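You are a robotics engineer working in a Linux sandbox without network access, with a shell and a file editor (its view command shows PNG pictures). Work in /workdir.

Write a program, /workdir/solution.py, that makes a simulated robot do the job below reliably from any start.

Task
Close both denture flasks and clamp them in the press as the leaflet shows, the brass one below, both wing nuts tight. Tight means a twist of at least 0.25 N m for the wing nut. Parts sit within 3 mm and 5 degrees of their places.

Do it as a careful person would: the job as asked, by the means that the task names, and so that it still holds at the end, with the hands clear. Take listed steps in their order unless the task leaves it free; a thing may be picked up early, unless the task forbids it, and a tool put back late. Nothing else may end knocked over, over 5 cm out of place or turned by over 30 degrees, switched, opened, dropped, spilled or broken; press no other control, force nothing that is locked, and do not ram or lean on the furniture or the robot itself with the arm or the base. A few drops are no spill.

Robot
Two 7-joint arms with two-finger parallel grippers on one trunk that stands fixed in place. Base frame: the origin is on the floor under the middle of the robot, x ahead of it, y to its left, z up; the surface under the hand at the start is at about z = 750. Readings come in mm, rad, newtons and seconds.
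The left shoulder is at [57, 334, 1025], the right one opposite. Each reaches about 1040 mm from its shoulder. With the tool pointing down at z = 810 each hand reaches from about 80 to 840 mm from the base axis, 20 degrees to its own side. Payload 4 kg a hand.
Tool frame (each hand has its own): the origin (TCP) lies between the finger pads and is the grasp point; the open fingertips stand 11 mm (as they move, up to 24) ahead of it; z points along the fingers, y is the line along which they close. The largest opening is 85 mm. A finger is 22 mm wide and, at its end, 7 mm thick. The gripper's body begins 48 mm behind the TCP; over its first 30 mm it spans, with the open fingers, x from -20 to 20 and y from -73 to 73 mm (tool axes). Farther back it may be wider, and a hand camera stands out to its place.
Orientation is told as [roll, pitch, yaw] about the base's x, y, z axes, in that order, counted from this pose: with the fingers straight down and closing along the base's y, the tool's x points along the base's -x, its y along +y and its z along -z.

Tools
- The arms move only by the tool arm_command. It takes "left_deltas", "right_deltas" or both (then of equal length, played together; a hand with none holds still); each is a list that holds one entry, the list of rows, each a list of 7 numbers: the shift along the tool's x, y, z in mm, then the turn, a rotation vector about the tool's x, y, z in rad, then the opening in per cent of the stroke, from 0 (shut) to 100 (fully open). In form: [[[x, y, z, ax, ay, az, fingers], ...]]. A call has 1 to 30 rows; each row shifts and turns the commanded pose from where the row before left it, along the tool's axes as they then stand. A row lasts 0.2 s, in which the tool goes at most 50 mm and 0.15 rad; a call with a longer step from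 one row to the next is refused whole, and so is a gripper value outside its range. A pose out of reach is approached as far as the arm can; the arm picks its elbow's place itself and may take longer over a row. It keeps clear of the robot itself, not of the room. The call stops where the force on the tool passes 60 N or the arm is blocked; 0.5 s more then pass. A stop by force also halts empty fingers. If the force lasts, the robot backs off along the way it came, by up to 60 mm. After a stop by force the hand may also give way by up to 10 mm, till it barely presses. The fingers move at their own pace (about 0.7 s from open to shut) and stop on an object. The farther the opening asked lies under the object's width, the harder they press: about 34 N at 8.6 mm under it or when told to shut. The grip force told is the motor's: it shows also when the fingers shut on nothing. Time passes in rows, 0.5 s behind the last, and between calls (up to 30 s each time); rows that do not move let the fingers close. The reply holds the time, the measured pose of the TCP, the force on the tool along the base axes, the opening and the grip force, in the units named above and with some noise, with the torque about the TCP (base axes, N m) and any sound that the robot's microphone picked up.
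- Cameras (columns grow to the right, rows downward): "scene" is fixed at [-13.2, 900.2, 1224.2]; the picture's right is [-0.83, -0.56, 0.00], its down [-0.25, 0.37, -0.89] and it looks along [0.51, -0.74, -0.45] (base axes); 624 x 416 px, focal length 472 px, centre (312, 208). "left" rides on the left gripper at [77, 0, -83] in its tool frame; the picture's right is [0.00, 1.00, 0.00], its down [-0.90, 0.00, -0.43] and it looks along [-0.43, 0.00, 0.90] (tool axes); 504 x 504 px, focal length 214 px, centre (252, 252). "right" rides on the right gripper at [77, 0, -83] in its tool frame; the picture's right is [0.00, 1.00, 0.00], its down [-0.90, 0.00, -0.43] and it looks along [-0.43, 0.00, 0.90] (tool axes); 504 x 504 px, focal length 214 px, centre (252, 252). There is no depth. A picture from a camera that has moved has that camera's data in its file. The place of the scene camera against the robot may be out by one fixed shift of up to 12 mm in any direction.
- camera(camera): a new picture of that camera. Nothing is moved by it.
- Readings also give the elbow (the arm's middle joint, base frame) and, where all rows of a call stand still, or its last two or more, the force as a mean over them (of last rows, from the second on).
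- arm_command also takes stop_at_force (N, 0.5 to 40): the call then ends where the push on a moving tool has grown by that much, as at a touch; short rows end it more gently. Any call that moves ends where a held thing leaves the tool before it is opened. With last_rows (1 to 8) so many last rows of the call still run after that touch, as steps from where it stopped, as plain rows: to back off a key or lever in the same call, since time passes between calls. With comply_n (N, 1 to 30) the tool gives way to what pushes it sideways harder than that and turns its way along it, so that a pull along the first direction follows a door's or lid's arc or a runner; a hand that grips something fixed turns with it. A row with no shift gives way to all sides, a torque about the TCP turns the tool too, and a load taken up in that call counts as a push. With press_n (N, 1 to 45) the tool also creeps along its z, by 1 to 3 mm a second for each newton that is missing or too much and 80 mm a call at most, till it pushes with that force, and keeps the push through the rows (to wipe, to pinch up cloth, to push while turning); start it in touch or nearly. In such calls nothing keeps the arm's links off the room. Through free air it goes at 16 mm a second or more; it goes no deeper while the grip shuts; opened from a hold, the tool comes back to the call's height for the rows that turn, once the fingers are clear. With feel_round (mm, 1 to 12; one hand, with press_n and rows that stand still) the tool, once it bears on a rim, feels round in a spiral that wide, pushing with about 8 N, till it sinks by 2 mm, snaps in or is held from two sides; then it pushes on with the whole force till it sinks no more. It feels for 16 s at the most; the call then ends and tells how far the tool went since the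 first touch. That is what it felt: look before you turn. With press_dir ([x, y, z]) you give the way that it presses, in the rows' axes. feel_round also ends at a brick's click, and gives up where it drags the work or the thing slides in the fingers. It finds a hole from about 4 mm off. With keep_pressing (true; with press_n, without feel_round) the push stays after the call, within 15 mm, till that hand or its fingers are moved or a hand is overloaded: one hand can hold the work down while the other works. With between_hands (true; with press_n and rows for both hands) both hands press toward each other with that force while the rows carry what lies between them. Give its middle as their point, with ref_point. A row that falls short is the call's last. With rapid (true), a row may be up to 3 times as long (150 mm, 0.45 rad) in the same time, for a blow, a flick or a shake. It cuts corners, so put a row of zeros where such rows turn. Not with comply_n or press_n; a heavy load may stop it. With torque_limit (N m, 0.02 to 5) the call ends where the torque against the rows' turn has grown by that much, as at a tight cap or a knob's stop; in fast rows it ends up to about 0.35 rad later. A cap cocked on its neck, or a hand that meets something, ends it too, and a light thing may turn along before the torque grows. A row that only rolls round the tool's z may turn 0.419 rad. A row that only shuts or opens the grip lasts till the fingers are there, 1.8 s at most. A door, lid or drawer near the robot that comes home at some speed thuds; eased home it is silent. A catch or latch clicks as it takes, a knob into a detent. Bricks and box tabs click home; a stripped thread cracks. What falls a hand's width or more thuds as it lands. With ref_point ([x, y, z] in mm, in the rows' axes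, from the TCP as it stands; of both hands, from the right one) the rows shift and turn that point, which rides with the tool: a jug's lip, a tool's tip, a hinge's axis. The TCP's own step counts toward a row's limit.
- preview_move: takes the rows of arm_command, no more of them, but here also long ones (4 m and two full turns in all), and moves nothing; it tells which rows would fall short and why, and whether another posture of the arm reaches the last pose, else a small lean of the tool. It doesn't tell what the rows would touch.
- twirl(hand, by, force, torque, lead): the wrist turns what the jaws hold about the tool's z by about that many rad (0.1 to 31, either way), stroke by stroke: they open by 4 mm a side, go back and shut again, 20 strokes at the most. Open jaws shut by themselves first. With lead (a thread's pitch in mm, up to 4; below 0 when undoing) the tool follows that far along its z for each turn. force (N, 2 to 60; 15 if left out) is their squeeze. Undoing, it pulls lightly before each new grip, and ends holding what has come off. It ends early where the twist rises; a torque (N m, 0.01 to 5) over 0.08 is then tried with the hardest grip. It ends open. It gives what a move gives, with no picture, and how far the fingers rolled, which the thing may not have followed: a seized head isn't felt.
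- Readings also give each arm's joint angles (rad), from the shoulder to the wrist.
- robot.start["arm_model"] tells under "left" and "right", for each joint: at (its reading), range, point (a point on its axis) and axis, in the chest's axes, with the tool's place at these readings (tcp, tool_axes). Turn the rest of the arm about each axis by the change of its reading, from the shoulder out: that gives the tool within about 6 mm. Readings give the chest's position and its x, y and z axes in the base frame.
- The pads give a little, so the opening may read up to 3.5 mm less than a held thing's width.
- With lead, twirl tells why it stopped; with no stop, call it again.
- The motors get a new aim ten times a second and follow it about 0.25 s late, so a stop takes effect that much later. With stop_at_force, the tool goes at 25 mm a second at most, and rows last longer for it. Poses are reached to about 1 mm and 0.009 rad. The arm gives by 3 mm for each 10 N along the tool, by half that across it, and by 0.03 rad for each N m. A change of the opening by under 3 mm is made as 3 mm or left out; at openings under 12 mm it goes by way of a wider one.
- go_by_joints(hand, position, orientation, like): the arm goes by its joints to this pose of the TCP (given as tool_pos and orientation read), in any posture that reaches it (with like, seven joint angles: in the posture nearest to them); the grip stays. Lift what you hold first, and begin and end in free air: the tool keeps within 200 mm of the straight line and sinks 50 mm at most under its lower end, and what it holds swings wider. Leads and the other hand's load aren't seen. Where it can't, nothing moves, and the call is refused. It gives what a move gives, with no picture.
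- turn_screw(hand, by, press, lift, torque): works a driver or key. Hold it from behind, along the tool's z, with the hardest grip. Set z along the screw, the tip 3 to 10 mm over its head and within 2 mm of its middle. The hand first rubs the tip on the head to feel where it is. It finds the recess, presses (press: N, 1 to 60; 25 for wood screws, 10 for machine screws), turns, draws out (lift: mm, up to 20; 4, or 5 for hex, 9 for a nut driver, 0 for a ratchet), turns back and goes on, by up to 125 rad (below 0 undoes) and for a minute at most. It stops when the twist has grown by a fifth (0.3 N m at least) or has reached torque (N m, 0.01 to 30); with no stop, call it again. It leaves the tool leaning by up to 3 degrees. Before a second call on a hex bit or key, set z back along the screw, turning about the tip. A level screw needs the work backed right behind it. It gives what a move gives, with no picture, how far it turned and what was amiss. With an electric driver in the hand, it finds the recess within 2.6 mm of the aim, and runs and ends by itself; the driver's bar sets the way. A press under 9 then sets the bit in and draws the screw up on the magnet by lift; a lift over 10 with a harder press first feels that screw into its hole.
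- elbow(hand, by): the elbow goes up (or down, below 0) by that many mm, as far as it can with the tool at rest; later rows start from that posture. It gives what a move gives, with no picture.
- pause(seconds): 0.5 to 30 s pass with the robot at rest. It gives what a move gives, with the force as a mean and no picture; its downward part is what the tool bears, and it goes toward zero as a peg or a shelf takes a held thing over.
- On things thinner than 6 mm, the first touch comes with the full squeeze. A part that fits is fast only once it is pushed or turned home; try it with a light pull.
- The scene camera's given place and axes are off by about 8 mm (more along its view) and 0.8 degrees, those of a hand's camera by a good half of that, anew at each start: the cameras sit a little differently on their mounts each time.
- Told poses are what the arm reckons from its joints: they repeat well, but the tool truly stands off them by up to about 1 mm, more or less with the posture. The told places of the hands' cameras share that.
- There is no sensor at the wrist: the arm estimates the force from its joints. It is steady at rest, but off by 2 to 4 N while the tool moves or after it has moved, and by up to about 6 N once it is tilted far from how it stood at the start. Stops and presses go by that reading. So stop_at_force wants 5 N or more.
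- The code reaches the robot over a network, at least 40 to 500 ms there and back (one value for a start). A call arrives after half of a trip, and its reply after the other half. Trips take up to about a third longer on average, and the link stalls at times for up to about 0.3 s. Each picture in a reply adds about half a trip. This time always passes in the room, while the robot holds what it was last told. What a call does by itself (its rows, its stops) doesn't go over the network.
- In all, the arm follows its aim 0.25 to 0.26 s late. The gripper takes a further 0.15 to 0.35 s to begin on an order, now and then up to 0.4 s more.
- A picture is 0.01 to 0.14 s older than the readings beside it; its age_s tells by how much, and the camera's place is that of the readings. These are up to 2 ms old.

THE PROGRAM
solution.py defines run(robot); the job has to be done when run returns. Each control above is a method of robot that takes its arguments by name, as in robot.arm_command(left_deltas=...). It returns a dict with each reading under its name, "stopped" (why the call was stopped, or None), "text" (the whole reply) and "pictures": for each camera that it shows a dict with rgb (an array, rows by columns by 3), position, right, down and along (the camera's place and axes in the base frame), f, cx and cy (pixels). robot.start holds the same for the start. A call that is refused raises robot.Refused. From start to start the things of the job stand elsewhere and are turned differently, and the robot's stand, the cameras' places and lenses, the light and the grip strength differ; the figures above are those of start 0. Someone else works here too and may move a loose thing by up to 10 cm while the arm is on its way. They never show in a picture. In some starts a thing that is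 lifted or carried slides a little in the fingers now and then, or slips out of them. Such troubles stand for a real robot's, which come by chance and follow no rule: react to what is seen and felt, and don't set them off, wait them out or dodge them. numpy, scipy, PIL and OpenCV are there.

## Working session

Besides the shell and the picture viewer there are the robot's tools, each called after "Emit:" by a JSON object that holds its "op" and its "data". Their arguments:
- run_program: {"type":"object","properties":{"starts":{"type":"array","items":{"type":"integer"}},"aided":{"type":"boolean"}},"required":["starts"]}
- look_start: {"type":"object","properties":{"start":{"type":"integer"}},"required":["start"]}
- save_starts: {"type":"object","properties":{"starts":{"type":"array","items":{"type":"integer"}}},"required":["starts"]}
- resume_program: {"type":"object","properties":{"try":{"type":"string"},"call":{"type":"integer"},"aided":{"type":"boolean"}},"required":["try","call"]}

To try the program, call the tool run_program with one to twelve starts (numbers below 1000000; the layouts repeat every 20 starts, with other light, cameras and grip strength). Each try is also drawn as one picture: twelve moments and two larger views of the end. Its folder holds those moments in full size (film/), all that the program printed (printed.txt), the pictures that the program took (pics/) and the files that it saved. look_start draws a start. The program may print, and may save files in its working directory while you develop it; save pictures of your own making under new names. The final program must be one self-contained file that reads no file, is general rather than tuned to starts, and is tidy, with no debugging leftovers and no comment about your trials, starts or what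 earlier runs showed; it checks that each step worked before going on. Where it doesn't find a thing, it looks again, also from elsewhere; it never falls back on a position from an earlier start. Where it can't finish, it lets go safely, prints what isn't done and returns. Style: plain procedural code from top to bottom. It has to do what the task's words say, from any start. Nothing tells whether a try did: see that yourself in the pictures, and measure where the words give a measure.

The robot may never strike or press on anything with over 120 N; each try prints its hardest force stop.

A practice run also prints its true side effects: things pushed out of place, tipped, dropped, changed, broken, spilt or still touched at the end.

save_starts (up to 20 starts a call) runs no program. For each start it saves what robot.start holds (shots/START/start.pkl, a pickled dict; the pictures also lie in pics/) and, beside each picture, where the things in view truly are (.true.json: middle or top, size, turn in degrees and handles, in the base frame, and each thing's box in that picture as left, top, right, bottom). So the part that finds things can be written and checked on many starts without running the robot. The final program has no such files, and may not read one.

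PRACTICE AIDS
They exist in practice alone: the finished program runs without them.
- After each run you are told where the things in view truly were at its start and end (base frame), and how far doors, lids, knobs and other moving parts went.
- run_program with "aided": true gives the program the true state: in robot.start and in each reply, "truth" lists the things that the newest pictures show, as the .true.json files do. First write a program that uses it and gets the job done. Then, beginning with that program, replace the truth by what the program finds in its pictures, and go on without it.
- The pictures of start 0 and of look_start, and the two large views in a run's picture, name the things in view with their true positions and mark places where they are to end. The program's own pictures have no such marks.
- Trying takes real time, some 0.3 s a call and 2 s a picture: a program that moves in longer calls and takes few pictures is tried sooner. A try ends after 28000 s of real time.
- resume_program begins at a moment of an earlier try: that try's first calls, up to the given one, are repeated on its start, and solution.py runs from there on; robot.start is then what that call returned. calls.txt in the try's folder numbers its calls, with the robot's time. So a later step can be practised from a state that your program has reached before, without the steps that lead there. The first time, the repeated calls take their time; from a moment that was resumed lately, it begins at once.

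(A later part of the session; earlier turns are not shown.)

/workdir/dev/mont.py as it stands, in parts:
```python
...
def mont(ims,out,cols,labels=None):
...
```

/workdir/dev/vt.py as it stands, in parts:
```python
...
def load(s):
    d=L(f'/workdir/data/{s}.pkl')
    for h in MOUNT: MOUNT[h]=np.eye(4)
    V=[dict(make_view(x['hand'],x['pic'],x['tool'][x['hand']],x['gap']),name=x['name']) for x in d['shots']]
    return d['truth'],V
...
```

```bash
cd /workdir; cat src/1_geometry.py src/2_vision.py
```

```text
"""Close both denture flasks and clamp them in the press.

The leaflet's order: brass bottom, ring and lid, alloy bottom, ring and lid, the bar, two springs,
two wing nuts. Things are found by fitting their outlines to the hand cameras' pictures.
Lengths are in mm, angles in rad. A frame is a 4 x 4 matrix in the base frame.
"""
import math

import cv2
import numpy as np
from numpy.linalg import inv, norm
from scipy.spatial.transform import Rotation

PI = math.pi
TABLE = 750.0
POST_OFFSET, POST_HEIGHT, BASE_HEIGHT = 66.0, 186.0, 16.0
HEIGHT = {"bottom": 24.0, "ring": 28.0, "lid": 10.0, "bar": 12.0, "spring": 22.0, "nut": 26.0}


# ---------------------------------------------------------------- frames

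def shift(x=0.0, y=0.0, z=0.0):
    frame = np.eye(4)
    frame[:3, 3] = x, y, z
    return frame


def turn(x=0.0, y=0.0, z=0.0):
    frame = np.eye(4)
    frame[:3, :3] = cv2.Rodrigues(np.array([x, y, z], float))[0]
    return frame


def about(point, motion):
    """The motion, made about this point instead of the origin."""
    return shift(*point) @ motion @ shift(*-np.asarray(point, float))


def apply(frame, points):
    return np.asarray(points, float) @ frame[:3, :3].T + frame[:3, 3]


def rotation_vector(frame):
    return Rotation.from_matrix(frame[:3, :3]).as_rotvec()


def yaw_of(frame):
    return math.atan2(frame[1, 0], frame[0, 0])


def tilt_of(frame):
    return math.acos(np.clip(frame[2, 2], -1, 1))


def unit(angle):
    return np.stack([np.cos(angle), np.sin(angle)], -1)


# ---------------------------------------------------------------- shapes
# A shape is a set of convex prisms. It has their faces (to tell what is hidden or would be
# touched), points along their edges (to match with pictures) and its upright cylinders.

FACES = 26
SIDEWAYS = turn(x=PI / 2)
EDGEWAYS = SIDEWAYS @ turn(y=PI / 2)


def prism(corners, low, high, frame=np.eye(4), sharp=True, edges=True):
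    return dict(corners=np.array(corners, float), low=low, high=high, frame=frame,
                sharp=sharp, edges=edges, solid=True)


def block(x0, x1, y0, y1, low, high):
    return prism([(x0, y0), (x1, y0), (x1, y1), (x0, y1)], low, high)


def plate(half_x, half_y, radius, high):
    corners = [np.sign(unit(quarter + PI / 4)) * (half_x - radius, half_y - radius) + radius * unit(quarter + a)
               for quarter in np.arange(4) * PI / 2 for a in np.linspace(0, PI / 2, 6)]
    return prism(corners, 0, high, sharp=False)


def cylinder(radius, low, high, x=0.0, y=0.0):
    part = prism((x, y) + radius * unit(np.arange(24) * PI / 12), low, high, sharp=False)
    return dict(part, circle=(x, y, radius))


def rim(radius, z, x=0.0, y=0.0):
    """A circle that shows as an edge but bounds no prism: the mouth of a bore."""
    return dict(cylinder(radius, z, z, x, y), solid=False)


def along_line(start, end, spacing):
    count = max(1, round(norm(end - start) / spacing))
    points = start + np.outer((np.arange(count) + 0.5) / count, end - start)
    return points, np.tile((end - start) / norm(end - start), (count, 1))


def prism_faces(part):
    corners = part["corners"]
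    sides = np.roll(corners, -1, 0) - corners
    out = np.c_[sides[:, 1], -sides[:, 0]] / norm(sides, axis=1)[:, None]
    out *= np.sign(((corners - corners.mean(0)) * out).sum(1))[:, None]
    faces = np.r_[np.c_[out, np.zeros(len(out)), -(out * corners).sum(1)],
                  [[0, 0, -1, part["low"]], [0, 0, 1, -part["high"]]]]
    return (faces @ inv(part["frame"]))[np.arange(FACES) % len(faces)]


def prism_edges(part, spacing):
    """Points on the prism's edges, the edges' directions, and points just outside its sides."""
    if "circle" in part:
        x, y, radius = part["circle"]
        angles = np.linspace(0, 2 * PI, max(12, round(2 * PI * radius / spacing)), endpoint=False)
        flat, heading = (x, y) + radius * unit(angles), unit(angles + PI / 2)
    else:
        lines = [along_line(a, b, spacing) for a, b in zip(part["corners"], np.roll(part["corners"], -1, 0))]
        flat, heading = (np.concatenate(column) for column in zip(*lines))
    levels = sorted({part["low"], part["high"]})
    points = [np.c_[flat, np.full(len(flat), z)] for z in levels]
    headings = [np.c_[heading, np.zeros(len(flat))] for _ in levels]
    for corner in part["corners"] if part["sharp"] else []:
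        point, direction = along_line(np.r_[corner, part["low"]], np.r_[corner, part["high"]], spacing)
        points.append(point)
        headings.append(direction)
    points, headings = np.concatenate(points), np.concatenate(headings)
    away = points - np.r_[part["corners"].mean(0), 0]
    away[:, 2] = 0
    away -= headings * (away * headings).sum(1)[:, None]
    outside = points + 0.8 * away / norm(away, axis=1)[:, None]
    outside[:, 2] = np.clip(outside[:, 2], part["low"] + 0.3, part["high"] - 0.3)
    return apply(part["frame"], points), headings @ part["frame"][:3, :3].T, apply(part["frame"], outside)


def distance_to(faces, points):
    """How far each point lies outside the prisms; below 0 inside."""
    return (faces[..., :3] @ points.T + faces[..., 3:]).max(1).min(0)


def make_shape(parts, spacing, probes=((0, 0, 0),)):
    faces = np.array([prism_faces(part) for part in parts if part["solid"]])
    points, headings = [], []
    for part in parts:
        if part["edges"]:
            point, heading, outside = prism_edges(part, spacing)
            free = (distance_to(faces, outside) > 0) | (not part["solid"])
            points.append(point[free])
            headings.append(heading[free])
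    points = np.concatenate(points)
    middle = (points.min(0) + points.max(0)) / 2
    rounds = [(*part["circle"], part["low"], part["high"])
              for part in parts if "circle" in part and part["high"] - part["low"] > 12]
    return dict(faces=faces, points=points, headings=np.concatenate(headings), rounds=rounds, spacing=spacing,
                middle=middle, radius=norm(points - middle, axis=1).max(), probes=np.array(probes, float))


def flask_shape(kind):
    high = HEIGHT[kind]
    parts = [block(-9, 9, side * 42, side * 62, 0, high) for side in (-1, 1)]
    if kind == "ring":
        parts += [dict(cylinder(44, 0, high), solid=False), rim(39, high)]
        parts += [prism([44 * unit(a), 44 * unit(a + PI / 8), 40 * unit(a + PI / 8), 40 * unit(a)], 0, high,
                        edges=False) for a in np.arange(16) * PI / 8]
    else:
        parts.append(cylinder(44, 0, high))
    if kind == "bottom":
        parts.append(rim(39, high))
        parts.append(prism([(-27, 23), (-22, -10), (-10, -25), (10, -25), (22, -10), (27, 23)], high, 39, edges=False))
    probes = [(x, y, high) for x in (-5, 5) for y in (-58, -47, 47, 58)]
    probes += [(*(41.5 * unit(a)), high) for a in np.arange(16) * PI / 8]
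    return make_shape(parts, 2.5, probes)


def hand_tip(gap):
    """How far the fingertips stand ahead of the TCP at this opening."""
    return math.sqrt(57.15 ** 2 - (gap / 2 - 5.7) ** 2) - 32.73


def hand_shape(gap):
    inner, tip = gap / 2, hand_tip(gap)
    knuckle_y, knuckle_z = np.interp(gap, (20, 85), (66, 73)), np.interp(gap, (20, 85), (-68, -88))
    parts = [block(-20, 20, -40, 40, -100, -48), cylinder(39, -140, -80), cylinder(45, -330, -140),
             block(-56, -30, -16, 16, -124, -80), block(36, 82, -46, 46, -182, -138),
             prism([(36, -128), (36, -116), (68, -102), (72, -114)], -10, 10, SIDEWAYS),
             prism([(64, -91), (88, -80), (99, -103), (75, -115)], -16, 16, SIDEWAYS)]
    for side in (-1, 1):
        linkage = [(inner, tip - 39), (inner + 13, tip - 39), (inner + 33, tip - 46), (knuckle_y, knuckle_z),
                   (knuckle_y - 5, knuckle_z - 9), (7, -85), (7, -72)]
        parts += [block(-11, 11, side * inner, side * (inner + 7), tip - 38, tip),
                  block(-8, 8, side * inner, side * (inner + 13), tip - 44, tip - 6),
                  prism(np.array(linkage) * (side, 1), -19, 19, EDGEWAYS)]
    return make_shape(parts, 5)


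WING = np.array([(8, 3), (10.5, 3.3), (23.5, 10.5), (24.4, 22.5), (22, 25.6), (16, 26), (8, 14.5)])
GUM = np.array([(x * side, y, 28) for x, y in ((0, -22), (9, -20), (16, -12), (20, -2), (22, 8), (24, 18))
                for side in (-1, 1)])
PAGE = shift(z=3) @ turn(x=1.08)
SHAPES = {
    "bottom": flask_shape("bottom"),
    "ring": flask_shape("ring"),
    "lid": flask_shape("lid"),
    "bar": make_shape([block(-80, 80, -20, 20, 0, 12), rim(7, 12, -POST_OFFSET), rim(7, 12, POST_OFFSET)], 2.5,
                      [(x, y, 12) for x in np.linspace(-75, 75, 7) for y in (-14, 14)]),
    "spring": make_shape([cylinder(10.5, 0, 22), rim(5.8, 22), rim(5.8, 0)], 1.5,
                         [(*(7 * unit(a)), z) for a in np.arange(4) * PI / 2 for z in (6, 16)]),
    "nut": make_shape([cylinder(10.5, 0, 14), rim(5, 14), rim(5, 0)]
                      + [prism(WING * (side, 1), -2.5, 2.5, SIDEWAYS, sharp=False) for side in (-1, 1)], 1.5,
                      [(x, 0, 18) for x in (-20, -15, 15, 20)] + [(0, y, 14) for y in (-8, 8)]),
    "press": make_shape([plate(82, 64, 18, BASE_HEIGHT)]
                        + [cylinder(5, BASE_HEIGHT, POST_HEIGHT, side * POST_OFFSET) for side in (-1, 1)], 3,
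                        [(x, y, BASE_HEIGHT) for x in (-72, -55, 55, 72) for y in (-50, -25, 25, 50)]),
    "board": make_shape([plate(140, 160, 14, 8)], 8,
                        [(x, y, 8) for x in np.linspace(-125, 125, 5) for y in np.linspace(-145, 145, 5)]),
    "leaflet": make_shape([prism([(-210, 0), (210, 0), (210, 297), (-210, 297)], -2, 0, PAGE, sharp=False)], 8,
                          apply(PAGE, [(x, y, 0) for x in np.linspace(-190, 190, 7) for y in (15, 80, 160, 240)])),
}


# ---------------------------------------------------------------- pictures

MOUNT = {"left": np.eye(4), "right": np.eye(4)}    # each camera's true frame within its given frame
CAMERA_PRISM = 6                                    # the camera's own housing in hand_shape


def make_view(hand, picture, tool, gap):
    """A picture with its camera, its colour gradients and a map of what the hand leaves free."""
    given = np.eye(4)
    given[:3] = np.array([picture[key] for key in ("right", "down", "along", "position")], float).T
    rgb = np.asarray(picture["rgb"], np.float32)
    smooth = cv2.GaussianBlur(np.sqrt(rgb + 4), (0, 0), 0.7)
    view = dict(hand=hand, given=given, tool=tool, rgb=rgb, f=picture["f"],
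                centre=np.array([picture["cx"], picture["cy"]]) - 0.5,
                gx=cv2.Sobel(smooth, -1, 1, 0, scale=1 / 8), gy=cv2.Sobel(smooth, -1, 0, 1, scale=1 / 8),
                fingers=np.delete(hand_shape(gap)["faces"], CAMERA_PRISM, 0) @ inv(tool), fields={})
    view["free"] = np.ones(rgb.shape[:2], np.float32)
    lower = np.arange(len(rgb))[:, None] > 0.52 * len(rgb)
    view["free"][cv2.dilate(((rgb.max(2) < 62) & lower).astype(np.uint8), np.ones((7, 7))) > 0] = 0
    strength = np.sqrt((view["gx"] ** 2 + view["gy"] ** 2).sum(2))
    view["noise"] = 2.5 * float(np.median(strength[view["free"] > 0])) + 0.04
    return view


def camera_of(view):
    return view["given"] @ MOUNT[view["hand"]]


def project(view, points, headings):
    """Pixels of these points, the edges' normals in the picture, and the points' depths."""
    camera = camera_of(view).astype(points.dtype)
    local, direction = (points - camera[:3, 3]) @ camera[:3, :3], headings @ camera[:3, :3]
    depth = np.maximum(local[..., 2:], 1)
    ray = local[..., :2] / depth
    run = direction[..., :2] - ray * direction[..., 2:]
    normals = run[..., ::-1] * np.float32([1, -1]) / (norm(run, axis=-1, keepdims=True) + 1e-6)
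    return view["centre"].astype(points.dtype) + view["f"] * ray, normals, depth


def sample(image, pixels):
    """The image at these pixels (a table of them), 0 outside it."""
    return cv2.remap(image, pixels.astype(np.float32), None, cv2.INTER_LINEAR)


def hidden(faces, points, eye, margin):
    """Which points lie behind these prisms, grown by the margin, as seen from the eye."""
    start = faces[..., :3] @ points.T + faces[..., 3:] - margin
    change = faces[..., :3] @ (eye - points).T
    crossing = -start / np.where(np.abs(change) < 1e-9, 1e-9, change)
    enter = np.where(change <= -1e-9, crossing, 0).max(1).clip(0)
    leave = np.where(change > -1e-9, crossing, 1).min(1).clip(None, 1)
    return (enter < leave).any(0)


def visible_edges(view, shape, frame, others):
    """The shape's edge points and directions (in its own frame) that this view shows."""
    eye = camera_of(view)[:3, 3]
    own_eye = apply(inv(frame), eye)
    points, headings = [shape["points"]], [shape["headings"]]
    for x, y, radius, low, high in shape["rounds"]:
        dx, dy = own_eye[:2] - (x, y)
        if math.hypot(dx, dy) > 1.5 * radius:
            for side in (-1, 1):
                spot = (x, y) + radius * unit(math.atan2(dy, dx) + side * math.acos(radius / math.hypot(dx, dy)))
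                point, heading = along_line(np.r_[spot, low], np.r_[spot, high], shape["spacing"])
                points.append(point)
                headings.append(heading)
    points, headings = np.concatenate(points), np.concatenate(headings)
    world = apply(frame, points)
    pixels, _, depth = project(view, world, headings)
    keep = (pixels > 4).all(1) & (pixels < np.array(view["free"].shape[::-1]) - 5).all(1) & (depth[:, 0] > 25)
    points, headings, world = points[keep], headings[keep], world[keep]
    keep = ~hidden(shape["faces"], points, own_eye, -0.6) & ~hidden(view["fingers"], world, eye, 0.8)
    middle = apply(frame, shape["middle"])
    for other in others:
        solid = SHAPES[other["kind"]]
        centre = apply(other["frame"], solid["middle"])
        nearest = np.clip((centre - middle) @ (eye - middle) / norm(eye - middle) ** 2, 0, 1)
        if norm(middle + nearest * (eye - middle) - centre) < solid["radius"] + shape["radius"]:
            keep &= ~hidden(solid["faces"] @ inv(other["frame"]), world, eye, -0.4)
    return points[keep], headings[keep]


def edge_offsets(view, pixels, normals, width):
    """For each point: how far along its normal the picture has an edge, and how clearly (0 to 1)."""
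    steps = np.arange(-math.ceil(2 * width + 2), math.ceil(2 * width + 2) + 0.1, 0.5)
    line = pixels[:, None] + steps[:, None] * normals[:, None]
    gx, gy = sample(view["gx"], line), sample(view["gy"], line)
    nx, ny = normals[:, 0, None, None], normals[:, 1, None, None]
    across, sideways = ((gx * nx + gy * ny) ** 2).sum(2), ((gx * ny - gy * nx) ** 2).sum(2)
    size = np.sqrt(across)
    before, here, after = size[:, :-2], size[:, 1:-1], size[:, 2:]
    place = steps[1:-1] + 0.25 * (after - before) / np.maximum(2 * here - before - after, 1e-6)
    clarity = (across - 3 * sideways).clip(0)[:, 1:-1] / (across[:, 1:-1] + view["noise"] ** 2)
    clarity *= (here >= before) & (here > after)
    nearness = np.exp(-0.5 * (place.clip(-99, 99) / width) ** 2)
    weight = clarity * nearness * np.sqrt(here)
    return (weight * place).sum(1) / (weight.sum(1) + 1e-9), (clarity * nearness).max(1)


def fit(kind, frame, views, others=(), widths=(5, 3, 2, 1.2), slack=(20, 20, 8, 0.2, 0.2, 0.3), calibrate=False):
    """Move the frame till the shape's edges lie on those in the views; with calibrate, the camera too.

    slack tells how far the frame may be off: along, then about, the base's axes.
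    Returns the frame, the share of its visible edges that the views bear out, and their length.
    """
    shape, count = SHAPES[kind], 12 if calibrate else 6
    stiffness = np.diag(1 / np.r_[slack, 5, 5, 5, 0.01, 0.01, 0.01][:count] ** 2)
    moved = np.zeros(count)
    for stage, width in enumerate(widths):
        if stage % 2 == 0:
            edges = [visible_edges(view, shape, frame, others) for view in views]
        for _ in range(4):
            matrix, vector, clear = stiffness.copy(), -stiffness @ moved, [np.zeros(0)]
            middle = apply(frame, shape["middle"])
            for view, (points, headings) in zip(views, edges):
                if len(points) == 0:
                    continue
                camera, world = camera_of(view), apply(frame, points)
                pixels, normals, depth = project(view, world, headings @ frame[:3, :3].T)
                offsets, clarity = edge_offsets(view, pixels, normals, width)
                slope = np.c_[view["f"] * normals, -(normals * (pixels - view["centre"])).sum(1)] / depth
                rows = np.c_[slope @ camera[:3, :3].T, np.cross(world - middle, slope @ camera[:3, :3].T),
                             -slope, -np.cross(apply(inv(camera), world), slope)][:, :count]
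                weighted = rows.T * clarity / width ** 2
                matrix += weighted @ rows
                vector += weighted @ offsets
                clear.append(clarity)
            step = np.linalg.solve(matrix, vector)
            moved += step
            frame = shift(*step[:3]) @ about(middle, turn(*step[3:6])) @ frame
            if calibrate:
                MOUNT[views[0]["hand"]] = MOUNT[views[0]["hand"]] @ shift(*step[6:9]) @ turn(*step[9:])
    clear = np.concatenate(clear)
    return frame, clear.sum() / (len(clear) + 10), len(clear) * shape["spacing"]
```

```bash
cd /workdir; cat dev/base1.py dev/collect.py dev/vt.py dev/t1.py dev/mont.py
```

```text
import numpy as np, cv2, pickle, math
from scipy.spatial.transform import Rotation as Rot
DOWN = np.diag([-1.0, 1.0, -1.0])
class S: pass
def rot(v): return Rot.from_rotvec(v).as_matrix()
def frame(p=(0,0,0), v=(0,0,0)):
    F=np.eye(4); F[:3,:3]=rot(np.array(v,float)); F[:3,3]=p; return F
def shift(x=0,y=0,z=0): return frame((x,y,z))
def spin(a): return frame(v=(0,0,a))
FLIP=np.diag([-1.0,1,-1,1])
inv=np.linalg.inv
def to_frame(q): return frame(q[:3],(q[4],q[5],0))@spin(q[3])@FLIP
def mid(h,p):
    s=1 if h=='left' else -1
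    return (2.7 if s>0 else -3.55)+math.atan2(p[1]-s*335,p[0]-60)
def for_hand(h,F): return to_pose(F,mid(h,F[:3,3]))
def to_pose(F,near):
    U=F@FLIP; z=U[:3,2]; ax=np.array([-z[1],z[0],0]); s=np.linalg.norm(ax)
    t=ax*(math.atan2(s,z[2])/s if s>1e-9 else 1)
    Y=rot(-t)@U[:3,:3]; y=math.atan2(Y[1,0],Y[0,0]); y+=2*math.pi*round((near-y)/2/math.pi)
    return np.array([*F[:3,3],y,t[0],t[1]])
def tool(h):
    F=np.eye(4);F[:3,:3]=Rot.from_euler('xyz',S.r[h+'_orientation']).as_matrix()@DOWN;F[:3,3]=S.r[h+'_tool_pos'];return F
def init(robot):
    S.robot=robot; S.r=robot.start
    if 'left_tool_pos' not in S.r: S.r=robot.pause(seconds=0.5)
    S.grip={h:(100 if S.r[h+'_finger_gap']>80 else 0 if S.r[h+'_gripper_force']>5 else S.r[h+'_finger_gap']/.85) for h in ('left','right')}
    S.aim={h:to_pose(tool(h),mid(h,S.r[h+'_tool_pos'])-(1 if h=='left' else -1)*S.r[h+'_joint angles'][6]) for h in ('left','right')}
def leg(q0,q1,step,turn):
    d=q1-q0
    n=max(np.linalg.norm(d[:3])/step,(abs(d[3])+np.linalg.norm(d[4:]))/turn)
    if n<1e-6: return [q1]
    n=math.ceil(n*1.3) if n>1 else 1
    s=np.arange(1,n+1)/n
    w=np.minimum(1,np.minimum(s-.5/n,1-s+.5/n)/.22) if n>2 else np.ones(n)
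    return [q0+d*k for k in np.cumsum(w)/w.sum()]
def play(h,qs,**k):
    for i in range(0,len(qs),30):
        rows=[];A=to_frame(S.aim[h])
        for q in qs[i:i+30]:
            B=to_frame(q);D=inv(A)@B;A=B
            rows.append([*map(float,D[:3,3]),*map(float,Rot.from_matrix(D[:3,:3]).as_rotvec()),S.grip[h]])
        S.r=S.robot.arm_command(**{h+'_deltas':[rows]},**k); S.aim[h]=np.array(q)
        far=[v for k_,v in S.r.items() if 'out of reach' in k_]
        if S.r['stopped'] or far:
            print('STOP',str(S.r['stopped'])[:70],far); S.aim[h]=to_pose(tool(h),q[3]); return False
    return True
def go(h,*qs,step=48,turn=0.145,**k):
    out=[];q0=S.aim[h]
    for q in qs:
        if np.shape(q)==(4,4): q=to_pose(q,q0[3])
        out+=leg(q0,np.array(q,float),step,turn); q0=np.array(q,float)
    return play(h,out,**k)
def grip(h,g):
    S.grip[h]=g; play(h,[S.aim[h]]); return S.r[h+'_finger_gap']
def over(q,z): q=np.array(q);q[2]=z;return q
def travel(h,q,z=985,**k):
    if np.shape(q)==(4,4): q=for_hand(h,q)
    a=S.aim[h]
    return go(h,over(a,max(z,a[2])),over(q,max(z,q[2])),q,**k)
def tip(g): return 11+math.sqrt(57.15**2-(g/2-5.7)**2)-43.73
def truth():
    return S.robot.camera(camera='scene')['truth']
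def T(name,k=0):
    return [t for t in truth() if t['name']==name][k]
def tframe(t): return shift(*t['centre'][:2],t['centre'][2]-t['size'][2]/2)@spin(math.radians(t['yaw']))
def short(t): return t['name'],t['centre'],t['yaw'],'tilt',t['tilt'],t['foot_top_z']
def force(h,s=0.8):
    S.r=S.robot.pause(seconds=s); return S.r[h+'_wrist_force'],S.r[h+'_moment'],S.r[h+'_finger_gap']
def snap(h,name):
    r=S.robot.camera(camera=h); pic=r['pictures'][h]
    pickle.dump(dict(pic=pic,tool={a:tool(a) for a in S.aim},truth=r.get('truth')),open(f'{name}.pkl','wb'))
    return r
def err(h): return (to_pose(tool(h),S.aim[h][3])-S.aim[h]).round(3)
def pick_best(h,F,P,Gs):
    def cost(G): return max(abs(for_hand(h,A@G)[3]-mid(h,(A@G)[:3,3])) for A in (F,P))
    return min(Gs,key=cost)


def home(h):
    s=1 if h=='left' else -1
    q=np.array([450,350,1030,2.7,0,0.] if s>0 else [450,-280,1030,-3.4,0,0.])
    S.r=S.robot.go_by_joints(hand=h,position=q[:3].tolist(),orientation=[0,0,float(q[3])],like=[-0.89,0.49,-1.26,1.64,0.47,1.37,0.01] if s>0 else [.97,.5,1.2,1.6,-.45,1.37,0])
    S.aim[h]=q; print('home',h,S.r['time_s'],S.r[h+' angles'.join(['_joint',''])],err(h),S.r['stopped'])
def fix(h,P,name,t=None):
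    "move the aim so that the held thing stands over P"
    t=t or T(name); F=tframe(t)
    dy=(math.atan2(P[1,0],P[0,0])-math.radians(t['yaw'])+math.pi/2)%math.pi-math.pi/2
    C=shift(P[0,3],P[1,3])@spin(dy)@shift(-F[0,3],-F[1,3])
    print('fix',short(t),round(dy,3))
    return to_pose(C@tool(h),S.aim[h][3])
def put(h,P,G,name,g,z=995,up=16):
    q=for_hand(h,P@G)
    travel(h,over(q,q[2]+up),z=z,step=35); print(name,'above',force(h),err(h))
    q=over(fix(h,P,name),q[2]); go(h,over(q,q[2]+up))
    snap(h,name.replace(' ','_')+'_above')
    go(h,over(q,q[2]-3),step=4,stop_at_force=9); print('down',S.r[h+'_tool_pos'],q[:3].round(1),force(h))
    grip(h,g); go(h,over(S.aim[h],985)); print(short(T(name)))
def take(h,F,G,g):
    S.grip[h]=g; travel(h,F@G); f0=force(h); gap=grip(h,0); go(h,over(S.aim[h],S.aim[h][2]+30),step=10); print('gap',gap,f0,force(h))
BOT=[shift(z=25+tip(60.5))@spin(math.pi/2+s*.67+k*math.pi)@FLIP for s in(-1,1) for k in (0,1)]
RING=[spin(j*math.pi)@shift(0,50,4+tip(24))@spin(k*math.pi)@FLIP for j in(0,1) for k in (0,1)]
EAR=[spin(j*math.pi)@shift(0,55.5,.6+tip(18))@spin(math.pi/2+k*math.pi)@FLIP for j in(0,1) for k in (0,1)]
def hinge(y,z,a): return shift(0,y,z)@frame(v=(a,0,0))@shift(0,-y,-z)
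import numpy as np, cv2, pickle, math
from scipy.spatial.transform import Rotation as Rot
DOWN = np.diag([-1.0, 1.0, -1.0])
class S: pass
def rot(v): return Rot.from_rotvec(v).as_matrix()
def frame(p=(0,0,0), v=(0,0,0)):
    F=np.eye(4); F[:3,:3]=rot(np.array(v,float)); F[:3,3]=p; return F
def shift(x=0,y=0,z=0): return frame((x,y,z))
def spin(a): return frame(v=(0,0,a))
FLIP=np.diag([-1.0,1,-1,1])
inv=np.linalg.inv
def to_frame(q): return frame(q[:3],(q[4],q[5],0))@spin(q[3])@FLIP
def mid(h,p):
    s=1 if h=='left' else -1
    return (2.7 if s>0 else -3.55)+math.atan2(p[1]-s*335,p[0]-60)
def for_hand(h,F): return to_pose(F,mid(h,F[:3,3]))
def to_pose(F,near):
    U=F@FLIP; z=U[:3,2]; ax=np.array([-z[1],z[0],0]); s=np.linalg.norm(ax)
    t=ax*(math.atan2(s,z[2])/s if s>1e-9 else 1)
    Y=rot(-t)@U[:3,:3]; y=math.atan2(Y[1,0],Y[0,0]); y+=2*math.pi*round((near-y)/2/math.pi)
    return np.array([*F[:3,3],y,t[0],t[1]])
def tool(h):
    F=np.eye(4);F[:3,:3]=Rot.from_euler('xyz',S.r[h+'_orientation']).as_matrix()@DOWN;F[:3,3]=S.r[h+'_tool_pos'];return F
def init(robot):
    S.robot=robot; S.r=robot.start
    if 'left_tool_pos' not in S.r: S.r=robot.pause(seconds=0.5)
    S.grip={h:(100 if S.r[h+'_finger_gap']>80 else 0 if S.r[h+'_gripper_force']>5 else S.r[h+'_finger_gap']/.85) for h in ('left','right')}
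    S.aim={h:to_pose(tool(h),mid(h,S.r[h+'_tool_pos'])-(1 if h=='left' else -1)*S.r[h+'_joint angles'][6]) for h in ('left','right')}
def leg(q0,q1,step,turn):
    d=q1-q0
    n=max(np.linalg.norm(d[:3])/step,(abs(d[3])+np.linalg.norm(d[4:]))/turn)
    if n<1e-6: return [q1]
    n=math.ceil(n*1.3) if n>1 else 1
    s=np.arange(1,n+1)/n
    w=np.minimum(1,np.minimum(s-.5/n,1-s+.5/n)/.22) if n>2 else np.ones(n)
    return [q0+d*k for k in np.cumsum(w)/w.sum()]
def play(h,qs,**k):
    for i in range(0,len(qs),30):
        rows=[];A=to_frame(S.aim[h])
        for q in qs[i:i+30]:
            B=to_frame(q);D=inv(A)@B;A=B
            rows.append([*map(float,D[:3,3]),*map(float,Rot.from_matrix(D[:3,:3]).as_rotvec()),S.grip[h]])
        S.r=S.robot.arm_command(**{h+'_deltas':[rows]},**k); S.aim[h]=np.array(q)
        far=[v for k_,v in S.r.items() if 'out of reach' in k_]
        if S.r['stopped'] or far:
            print('STOP',str(S.r['stopped'])[:70],far); S.aim[h]=to_pose(tool(h),q[3]); return False
    return True
def go(h,*qs,step=48,turn=0.145,**k):
    out=[];q0=S.aim[h]
    for q in qs:
        if np.shape(q)==(4,4): q=to_pose(q,q0[3])
        out+=leg(q0,np.array(q,float),step,turn); q0=np.array(q,float)
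    return play(h,out,**k)
def grip(h,g):
    S.grip[h]=g; play(h,[S.aim[h]]); return S.r[h+'_finger_gap']
def over(q,z): q=np.array(q);q[2]=z;return q
def travel(h,q,z=985,**k):
    if np.shape(q)==(4,4): q=for_hand(h,q)
    a=S.aim[h]
    return go(h,over(a,max(z,a[2])),over(q,max(z,q[2])),q,**k)
def tip(g): return 11+math.sqrt(57.15**2-(g/2-5.7)**2)-43.73
def truth():
    return S.robot.camera(camera='scene')['truth']
def T(name,k=0):
    return [t for t in truth() if t['name']==name][k]
def tframe(t): return shift(*t['centre'][:2],t['centre'][2]-t['size'][2]/2)@spin(math.radians(t['yaw']))
def short(t): return t['name'],t['centre'],t['yaw'],'tilt',t['tilt'],t['foot_top_z']
def force(h,s=0.8):
    S.r=S.robot.pause(seconds=s); return S.r[h+'_wrist_force'],S.r[h+'_moment'],S.r[h+'_finger_gap']
def snap(h,name):
    r=S.robot.camera(camera=h); pic=r['pictures'][h]
    pickle.dump(dict(pic=pic,tool={a:tool(a) for a in S.aim},truth=r.get('truth')),open(f'{name}.pkl','wb'))
    return r
def err(h): return (to_pose(tool(h),S.aim[h][3])-S.aim[h]).round(3)
def pick_best(h,F,P,Gs):
    def cost(G): return max(abs(for_hand(h,A@G)[3]-mid(h,(A@G)[:3,3])) for A in (F,P))
    return min(Gs,key=cost)


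def home(h):
    s=1 if h=='left' else -1
    q=np.array([450,350,1030,2.7,0,0.] if s>0 else [450,-280,1030,-3.4,0,0.])
    S.r=S.robot.go_by_joints(hand=h,position=q[:3].tolist(),orientation=[0,0,float(q[3])],like=[-0.89,0.49,-1.26,1.64,0.47,1.37,0.01] if s>0 else [.97,.5,1.2,1.6,-.45,1.37,0])
    S.aim[h]=q; print('home',h,S.r['time_s'],S.r[h+' angles'.join(['_joint',''])],err(h),S.r['stopped'])
def fix(h,P,name,t=None):
    "move the aim so that the held thing stands over P"
    t=t or T(name); F=tframe(t)
    dy=(math.atan2(P[1,0],P[0,0])-math.radians(t['yaw'])+math.pi/2)%math.pi-math.pi/2
    C=shift(P[0,3],P[1,3])@spin(dy)@shift(-F[0,3],-F[1,3])
    print('fix',short(t),round(dy,3))
    return to_pose(C@tool(h),S.aim[h][3])
def put(h,P,G,name,g,z=995,up=16):
    q=for_hand(h,P@G)
    travel(h,over(q,q[2]+up),z=z,step=35); print(name,'above',force(h),err(h))
    q=over(fix(h,P,name),q[2]); go(h,over(q,q[2]+up))
    snap(h,name.replace(' ','_')+'_above')
    go(h,over(q,q[2]-3),step=4,stop_at_force=9); print('down',S.r[h+'_tool_pos'],q[:3].round(1),force(h))
    grip(h,g); go(h,over(S.aim[h],985)); print(short(T(name)))
def take(h,F,G,g):
    S.grip[h]=g; travel(h,F@G); f0=force(h); gap=grip(h,0); go(h,over(S.aim[h],S.aim[h][2]+30),step=10); print('gap',gap,f0,force(h))
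BOT=[shift(z=25+tip(60.5))@spin(math.pi/2+s*.67+k*math.pi)@FLIP for s in(-1,1) for k in (0,1)]
RING=[spin(j*math.pi)@shift(0,50,4+tip(24))@spin(k*math.pi)@FLIP for j in(0,1) for k in (0,1)]
EAR=[spin(j*math.pi)@shift(0,55.5,.6+tip(18))@spin(math.pi/2+k*math.pi)@FLIP for j in(0,1) for k in (0,1)]
def hinge(y,z,a): return shift(0,y,z)@frame(v=(a,0,0))@shift(0,-y,-z)
def shot(h,name):
    r=S.robot.camera(camera=h)
    S.data.append(dict(name=name,hand=h,pic=r['pictures'][h],tool={a:tool(a) for a in S.aim},gap=S.r[h+'_finger_gap']))
def camq(h,c,yaw,z):
    "tool pose, straight down, with the camera over c"
    return np.array([c[0]+77*math.cos(yaw),c[1]+77*math.sin(yaw),z,yaw,0,0])
def clamp(h,q):
    s=np.array([60,335 if h=='left' else -335]); d=q[:2]-s; n=np.linalg.norm(d)
    hi=math.sqrt(712**2-(q[2]+309.5-1025)**2); q=q.copy(); q[:2]=s+d/n*np.clip(n,300,hi); return q
def run(robot):
    init(robot); S.data=[]
    tr={}
    for t in robot.start['truth']: tr[t['name'],tuple(t['centre'])]=t
    tr=list(tr.values())
    for h in S.aim: S.data.append(dict(name='start',hand=h,pic=robot.start['pictures'][h],tool={a:tool(a) for a in S.aim},gap=85))
    home('right'); home('left')
    P=[t for t in tr if t['name']=='flask press'][0]['centre']
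    for h,s in (('left',1),('right',-1)):
        rest=S.aim[h].copy()
        for y in ((520,330) if s>0 else (-330,-140)):
            go(h,[470,y,1010,s*math.pi/2,0,0]); shot(h,'survey')
        for yaw in (s*1.2,s*2.9,s*4.6):
            c=np.array(P[:2])-30*np.array([math.cos(yaw),math.sin(yaw)])
            go(h,clamp(h,camq(h,c,yaw,985))); shot(h,'press')
        go(h,[470,s*(330 if s>0 else 200),1010,s*1.5*math.pi,0,0]); shot(h,'survey')
        for t in tr:
            c=np.array(t['centre'])
            if 'board' in t['name'] or 'leaf' in t['name'] or t['name']=='flask press' or (c[1]>50)!=(s>0): continue
            if 'flask' in t['name'] and t['tilt']==0 and (c[0]+c[1])%2: continue
            if t['tilt']==0 and 'flask' not in t['name'] and (c[0]+c[1])%3: continue
            away=math.atan2(c[1]-P[1],c[0]-P[0]); z=860 if np.linalg.norm(c[:2]-P[:2])>200 else 950
            m=mid(h,c); 
            for k,yaw in enumerate((m-.8,m+.8)):
                q=clamp(h,camq(h,c[:2]-(55 if z<900 else 90)*np.array([math.cos(yaw),math.sin(yaw)]),yaw,z))
                if q[1]<-370: q[1]=-370
                if q[0]>660: q[0]=660
                if k: go(h,q)
                else: travel(h,q,z=965)
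                shot(h,t['name'])
        travel(h,rest); 
    pickle.dump(dict(truth=tr,shots=S.data),open('data.pkl','wb'))
    print(len(S.data))
import sys,glob,pickle,time
for f in sorted(glob.glob('/workdir/src/[12]*.py')): exec(compile(open(f).read(),f,'exec'))
sys.path.insert(0,'/workdir/dev')
from mont import mont,L
np.set_printoptions(precision=2,suppress=True,linewidth=200)
def load(s):
    d=L(f'/workdir/data/{s}.pkl')
    for h in MOUNT: MOUNT[h]=np.eye(4)
    V=[dict(make_view(x['hand'],x['pic'],x['tool'][x['hand']],x['gap']),name=x['name']) for x in d['shots']]
    return d['truth'],V
def kind_of(t): return t['name'].split()[-1]
def tframe(t):
    k=kind_of(t); F=shift(*t['centre'])@turn(z=math.radians(t['yaw']))
    if k=='leaflet': return F@shift(0,-96,-133)
    if t['tilt']>45: F=F@turn(x=math.radians(t['tilt']))
    return F@shift(z=-t['size'][2]/2)
def draw(view,things,box=None,s=2,others=()):
    im=cv2.resize(view['rgb'].astype(np.uint8),None,fx=s,fy=s,interpolation=cv2.INTER_CUBIC); allp=[]
    for k,F in things:
        p,h=visible_edges(view,SHAPES[k],F,others)
        if not len(p): continue
        px,n,_=project(view,apply(F,p),h@F[:3,:3].T); o,c=edge_offsets(view,px,n,1.2)
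        allp.append(px)
        for q,cc in zip(px,c): cv2.circle(im,tuple(int(v) for v in ((q+.5)*s-.5)*16),16 if s>2 else 10,(0,255,0) if cc>.4 else (255,0,0),-1,cv2.LINE_AA,4)
    if box and allp:
        allp=np.concatenate(allp); c=((allp.min(0)+allp.max(0))/2*s).astype(int); c=np.clip(c,box//2,504*s-box//2)
        im=im[c[1]-box//2:c[1]+box//2,c[0]-box//2:c[0]+box//2]
    elif box: im=im[:box,:box]
    return im
def desc(F): return f'{F[:3,3].round(1)} yaw {math.degrees(yaw_of(F)):.1f} tilt {math.degrees(tilt_of(F)):.1f}'
def calib(T,V,verbose=False):
    t=[t for t in T if t['name']=='flask press'][0]; out={}
    for h in MOUNT:
        vs=[v for v in V if v['hand']==h and v['name'] in('press','survey')]
        t0=time.time()
        F,sc,n=fit('press',tframe(t),vs,widths=(8,5,3,2,1.2,1),slack=(20,20,.3,1e-4,1e-4,.3),calibrate=True); out[h]=F
        if verbose: print(h,desc(F),t['centre'],t['yaw'],round(sc,2),n,MOUNT[h][:3,3],rotation_vector(MOUNT[h])*1000,round(time.time()-t0,1))
    return out
exec(open('/workdir/dev/vt.py').read())
ims=[]
for s in (0,1,14,18):
    T,V=load(s); P=calib(T,V,True)
    for v in V:
        if v['name']=='press': print('   cam in tool',v['hand'],(inv(v['tool'])@camera_of(v))[:3,3],'given',(inv(v['tool'])@v['given'])[:3,3],v['f'],round(v['noise'],2))
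    if s==0: ims+=[draw(v,[('press',P[v['hand']])],600) for v in V if v['name']=='press']
mont(ims,'view/a.png',3)
import pickle,sys,numpy as np,cv2
def mont(ims,out,cols,labels=None):
    h=max(i.shape[0] for i in ims);w=max(i.shape[1] for i in ims)
    rows=(len(ims)+cols-1)//cols
    W=np.zeros((rows*h,cols*w,3),np.uint8)
    for k,i in enumerate(ims):
        y,x=k//cols*h,k%cols*w
        W[y:y+i.shape[0],x:x+i.shape[1]]=i
        if labels: cv2.putText(W,str(labels[k]),(x+4,y+16),0,.55,(255,0,0),1,cv2.LINE_AA)
    cv2.imwrite(out,W[...,::-1])
def L(f): return pickle.load(open(f,'rb'))
def crop(im,x0,y0,x1,y1,s): return cv2.resize(im[y0:y1,x0:x1],None,fx=s,fy=s,interpolation=cv2.INTER_CUBIC)
def proj(pic,P):
    d=np.asarray(P,float)-pic['position'];z=d@pic['along']
    return np.stack([pic['cx']+pic['f']*(d@pic['right'])/z,pic['cy']+pic['f']*(d@pic['down'])/z],-1)
def ortho(pic,c,z,half,res,yaw=0):
    g=np.arange(-half,half,res)+res/2
    X,Y=np.meshgrid(g,-g)
    ca,sa=np.cos(yaw),np.sin(yaw)
    P=np.stack([c[0]+ca*X-sa*Y,c[1]+sa*X+ca*Y,np.full_like(X,z)],-1)
    uv=proj(pic,P).astype(np.float32)-0.5
    return cv2.remap(pic['rgb'],uv[...,0],uv[...,1],cv2.INTER_CUBIC)
def grid(im,half,res,step=10):
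    im=im.copy()
    for v in range(-int(half//step*step),int(half)+1,step):
        k=int(round((v+half)/res))
        o=im.copy();cv2.line(o,(k,0),(k,im.shape[0]),(0,200,255),1);cv2.line(o,(0,k),(im.shape[1],k),(0,200,255),1)
        im=cv2.addWeighted(im,.6,o,.4,0)
    return im
```

```bash
cd /workdir; cat tru.py; cat dev/kin.py; python3 -c "
import pickle
d=pickle.load(open('data/0.pkl','rb'))
for t in d['truth']: print(t)
print([(s['name'],s['hand']) for s in d['shots']])
"
```

```text
import json,glob,sys
def truth(s):
    T={}
    for c in ['scene','left','right']:
        d=json.load(open(f'/workdir/shots/{s}/pics/000_{c}.true.json'))
        for t in d['things']:
            T[(t['name'],tuple(t['centre']))]=t
    return list(T.values())
if __name__=='__main__':
    names=['flask press','brass flask bottom','brass flask ring','brass flask lid','alloy flask bottom','alloy flask ring','alloy flask lid','pressure bar','press spring','wing nut','right flask board','left flask board','flask press leaflet']
    for n in names:
        print(n)
        for s in range(20):
            print('  ',s,' | '.join(f"{[int(v) for v in t['centre']]} {[int(v) for v in t['size']]} y{t['yaw']:.0f} t{t['tilt']} {[int(v) for v in t['foot_top_z']]}" for t in truth(s) if t['name']==n))
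    print({t['name'] for s in range(20) for t in truth(s)})
import numpy as np, pickle, math
exec(open('/workdir/dev/base1.py').read())
def fk(m,j):
    R=np.eye(3);t=np.zeros(3);ax=[];pt=[]
    for a,p,d in zip(np.array(m['axis']),np.array(m['point']),np.array(j)-m['at']):
        ax.append(R@a);pt.append(R@p+t)
        Q=rot(a*d); t=t+R@(p-Q@p); R=R@Q
    F=np.eye(4);F[:3,:3]=R@np.array(m['tool_axes']).T;F[:3,3]=R@m['tcp']+t
    ax=np.array(ax);pt=np.array(pt)
    J=np.vstack([np.cross(ax,F[:3,3]-pt).T/1000,ax.T])
    F[2,3]+=1024.8
    return F,J,pt+[0,0,1024.8]
def ik(m,j,F,lam=1e-4):
    j=np.array(j,float);lo,hi=np.array(m['range']).T
    for it in range(30):
        A,J,_=fk(m,j)
        e=np.r_[(F[:3,3]-A[:3,3])/1000,Rot.from_matrix(F[:3,:3]@A[:3,:3].T).as_rotvec()]
        if np.abs(e).max()<1e-4: break
        d=J.T@np.linalg.solve(J@J.T+lam*np.eye(6),e)
        fix=(j+d>hi)|(j+d<lo)
        if fix.any():
            J=J*~fix; d=J.T@np.linalg.solve(J@J.T+lam*np.eye(6),e)
        j=np.clip(j+d*min(1,.2/np.abs(d).max()),lo,hi)
    return j,np.abs(e).max()
if __name__=='__main__':
    np.set_printoptions(precision=3,suppress=True)
    m=pickle.load(open('/workdir/shots/0/start.pkl','rb'))['arm_model']['left']
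    j=[-0.574, 0.424, -1.136, 1.566, 0.387, 1.4, 2.548]
    print(fk(m,j)[0])
    for y in np.arange(0,3.3,.1):
        j,e=ik(m,j,to_frame([450,250,1050,y,0,0]))
        if round(y*10)%8==0: print(y,j,e)
    d=pickle.load(open('/workdir/shots/6/start.pkl','rb'));m=d['arm_model']['left'];j=m['at'];h='left'
    P=shift(582,105,750)@spin(math.radians(-97))
    q=to_pose(fk(m,j)[0],0)
    def mv(*qs):
        global q,j
        for q1 in qs:
            for r in leg(q,q1,20,.06): j,e=ik(m,j,to_frame(r))
            q=q1;print(q,j,round(e,4))
    for F,A,Gs in((shift(342,421,758)@spin(math.radians(-17)),P@shift(z=16),BOT),(shift(599,493,758)@spin(math.radians(-172)),P@shift(z=40),RING)):
        G=pick_best(h,F,A,Gs);a=for_hand(h,F@G);b=for_hand(h,A@G)
        mv(over(q,max(985,q[2])),over(a,985),a,over(a,995),over(b,995),b)
    print([ (np.round(pickle.load(open(f'/workdir/shots/{s}/start.pkl','rb'))['left_joint angles'],1).tolist(),np.round(pickle.load(open(f'/workdir/shots/{s}/start.pkl','rb'))['right_joint angles'],1).tolist()) for s in range(0,20,4)])
{'name': 'flask press', 'centre': [455.0, 115.0, 843.0], 'size': [164.0, 128.0, 186.0], 'yaw': -90.0, 'tilt': 0, 'foot_top_z': [750.0, 936.0]}
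{'name': 'brass flask bottom', 'centre': [318.0, 453.0, 778.0], 'size': [88.0, 124.0, 40.0], 'yaw': -89.0, 'tilt': 0, 'foot_top_z': [758.0, 798.0]}
{'name': 'brass flask ring', 'centre': [574.0, 505.0, 772.0], 'size': [88.0, 124.0, 34.0], 'yaw': -12.0, 'tilt': 7, 'foot_top_z': [747.0, 798.0]}
{'name': 'brass flask lid', 'centre': [461.0, 314.0, 766.0], 'size': [88.0, 124.0, 16.0], 'yaw': 17.0, 'tilt': 0, 'foot_top_z': [758.0, 774.0]}
{'name': 'alloy flask bottom', 'centre': [295.0, 126.0, 770.0], 'size': [88.0, 124.0, 40.0], 'yaw': -40.0, 'tilt': 0, 'foot_top_z': [750.0, 791.0]}
{'name': 'alloy flask ring', 'centre': [279.0, -65.0, 775.0], 'size': [88.0, 124.0, 34.0], 'yaw': -4.0, 'tilt': 0, 'foot_top_z': [758.0, 792.0]}
{'name': 'alloy flask lid', 'centre': [524.0, -237.0, 766.0], 'size': [88.0, 124.0, 16.0], 'yaw': -108.0, 'tilt': 0, 'foot_top_z': [758.0, 774.0]}
{'name': 'pressure bar', 'centre': [314.0, -260.0, 770.0], 'size': [160.0, 40.0, 12.0], 'yaw': 114.0, 'tilt': 10, 'foot_top_z': [750.0, 789.0]}
{'name': 'press spring', 'centre': [380.0, 562.0, 761.0], 'size': [21.0, 21.0, 22.0], 'yaw': 32.0, 'tilt': 0, 'foot_top_z': [750.0, 772.0]}
{'name': 'press spring', 'centre': [566.0, 44.0, 761.0], 'size': [21.0, 21.0, 22.0], 'yaw': 133.0, 'tilt': 0, 'foot_top_z': [750.0, 772.0]}
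{'name': 'wing nut', 'centre': [297.0, 557.0, 759.0], 'size': [49.0, 21.0, 26.0], 'yaw': 12.0, 'tilt': 124, 'foot_top_z': [743.0, 775.0]}
{'name': 'wing nut', 'centre': [363.0, 246.0, 771.0], 'size': [49.0, 21.0, 26.0], 'yaw': -69.0, 'tilt': 0, 'foot_top_z': [758.0, 784.0]}
{'name': 'right flask board', 'centre': [412.0, -157.0, 758.0], 'size': [280.0, 320.0, 16.0], 'yaw': -94.0, 'tilt': 0, 'foot_top_z': [750.0, 766.0]}
{'name': 'left flask board', 'centre': [403.0, 384.0, 760.0], 'size': [280.0, 320.0, 20.0], 'yaw': -89.0, 'tilt': 0, 'foot_top_z': [750.0, 770.0]}
{'name': 'flask press leaflet', 'centre': [739.0, 102.0, 883.0], 'size': [420.0, 193.0, 265.0], 'yaw': -91.0, 'tilt': 0, 'foot_top_z': [750.0, 1015.0]}
[('start', 'left'), ('start', 'right'), ('survey', 'left'), ('survey', 'left'), ('press', 'left'), ('press', 'left'), ('press', 'left'), ('survey', 'left'), ('brass flask ring', 'left'), ('brass flask ring', 'left'), ('press spring', 'left'), ('press spring', 'left'), ('wing nut', 'left'), ('wing nut', 'left'), ('wing nut', 'left'), ('wing nut', 'left'), ('survey', 'right'), ('survey', 'right'), ('press', 'right'), ('press', 'right'), ('press', 'right'), ('survey', 'right'), ('alloy flask ring', 'right'), ('alloy flask ring', 'right'), ('pressure bar', 'right'), ('pressure bar', 'right')]
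```

View /workdir/start0/pics/000_scene.png

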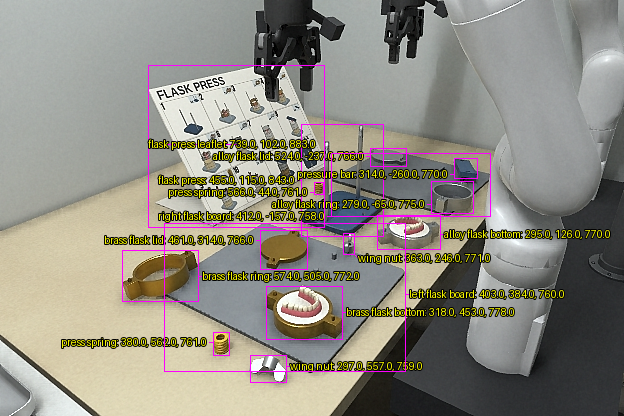

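```bash
cd /workdir; cat > dev/t2.py <<'E'
exec(open('/workdir/dev/vt.py').read())
T,V=load(14)
mont([v['rgb'].astype(np.uint8) for v in V if v['name'] in('survey','press')][:12],'view/a.png',4,[v['name']+v['hand'] for v in V if v['name'] in('survey','press')])
E
python3 dev/t2.py
```

```text
(no output)
```

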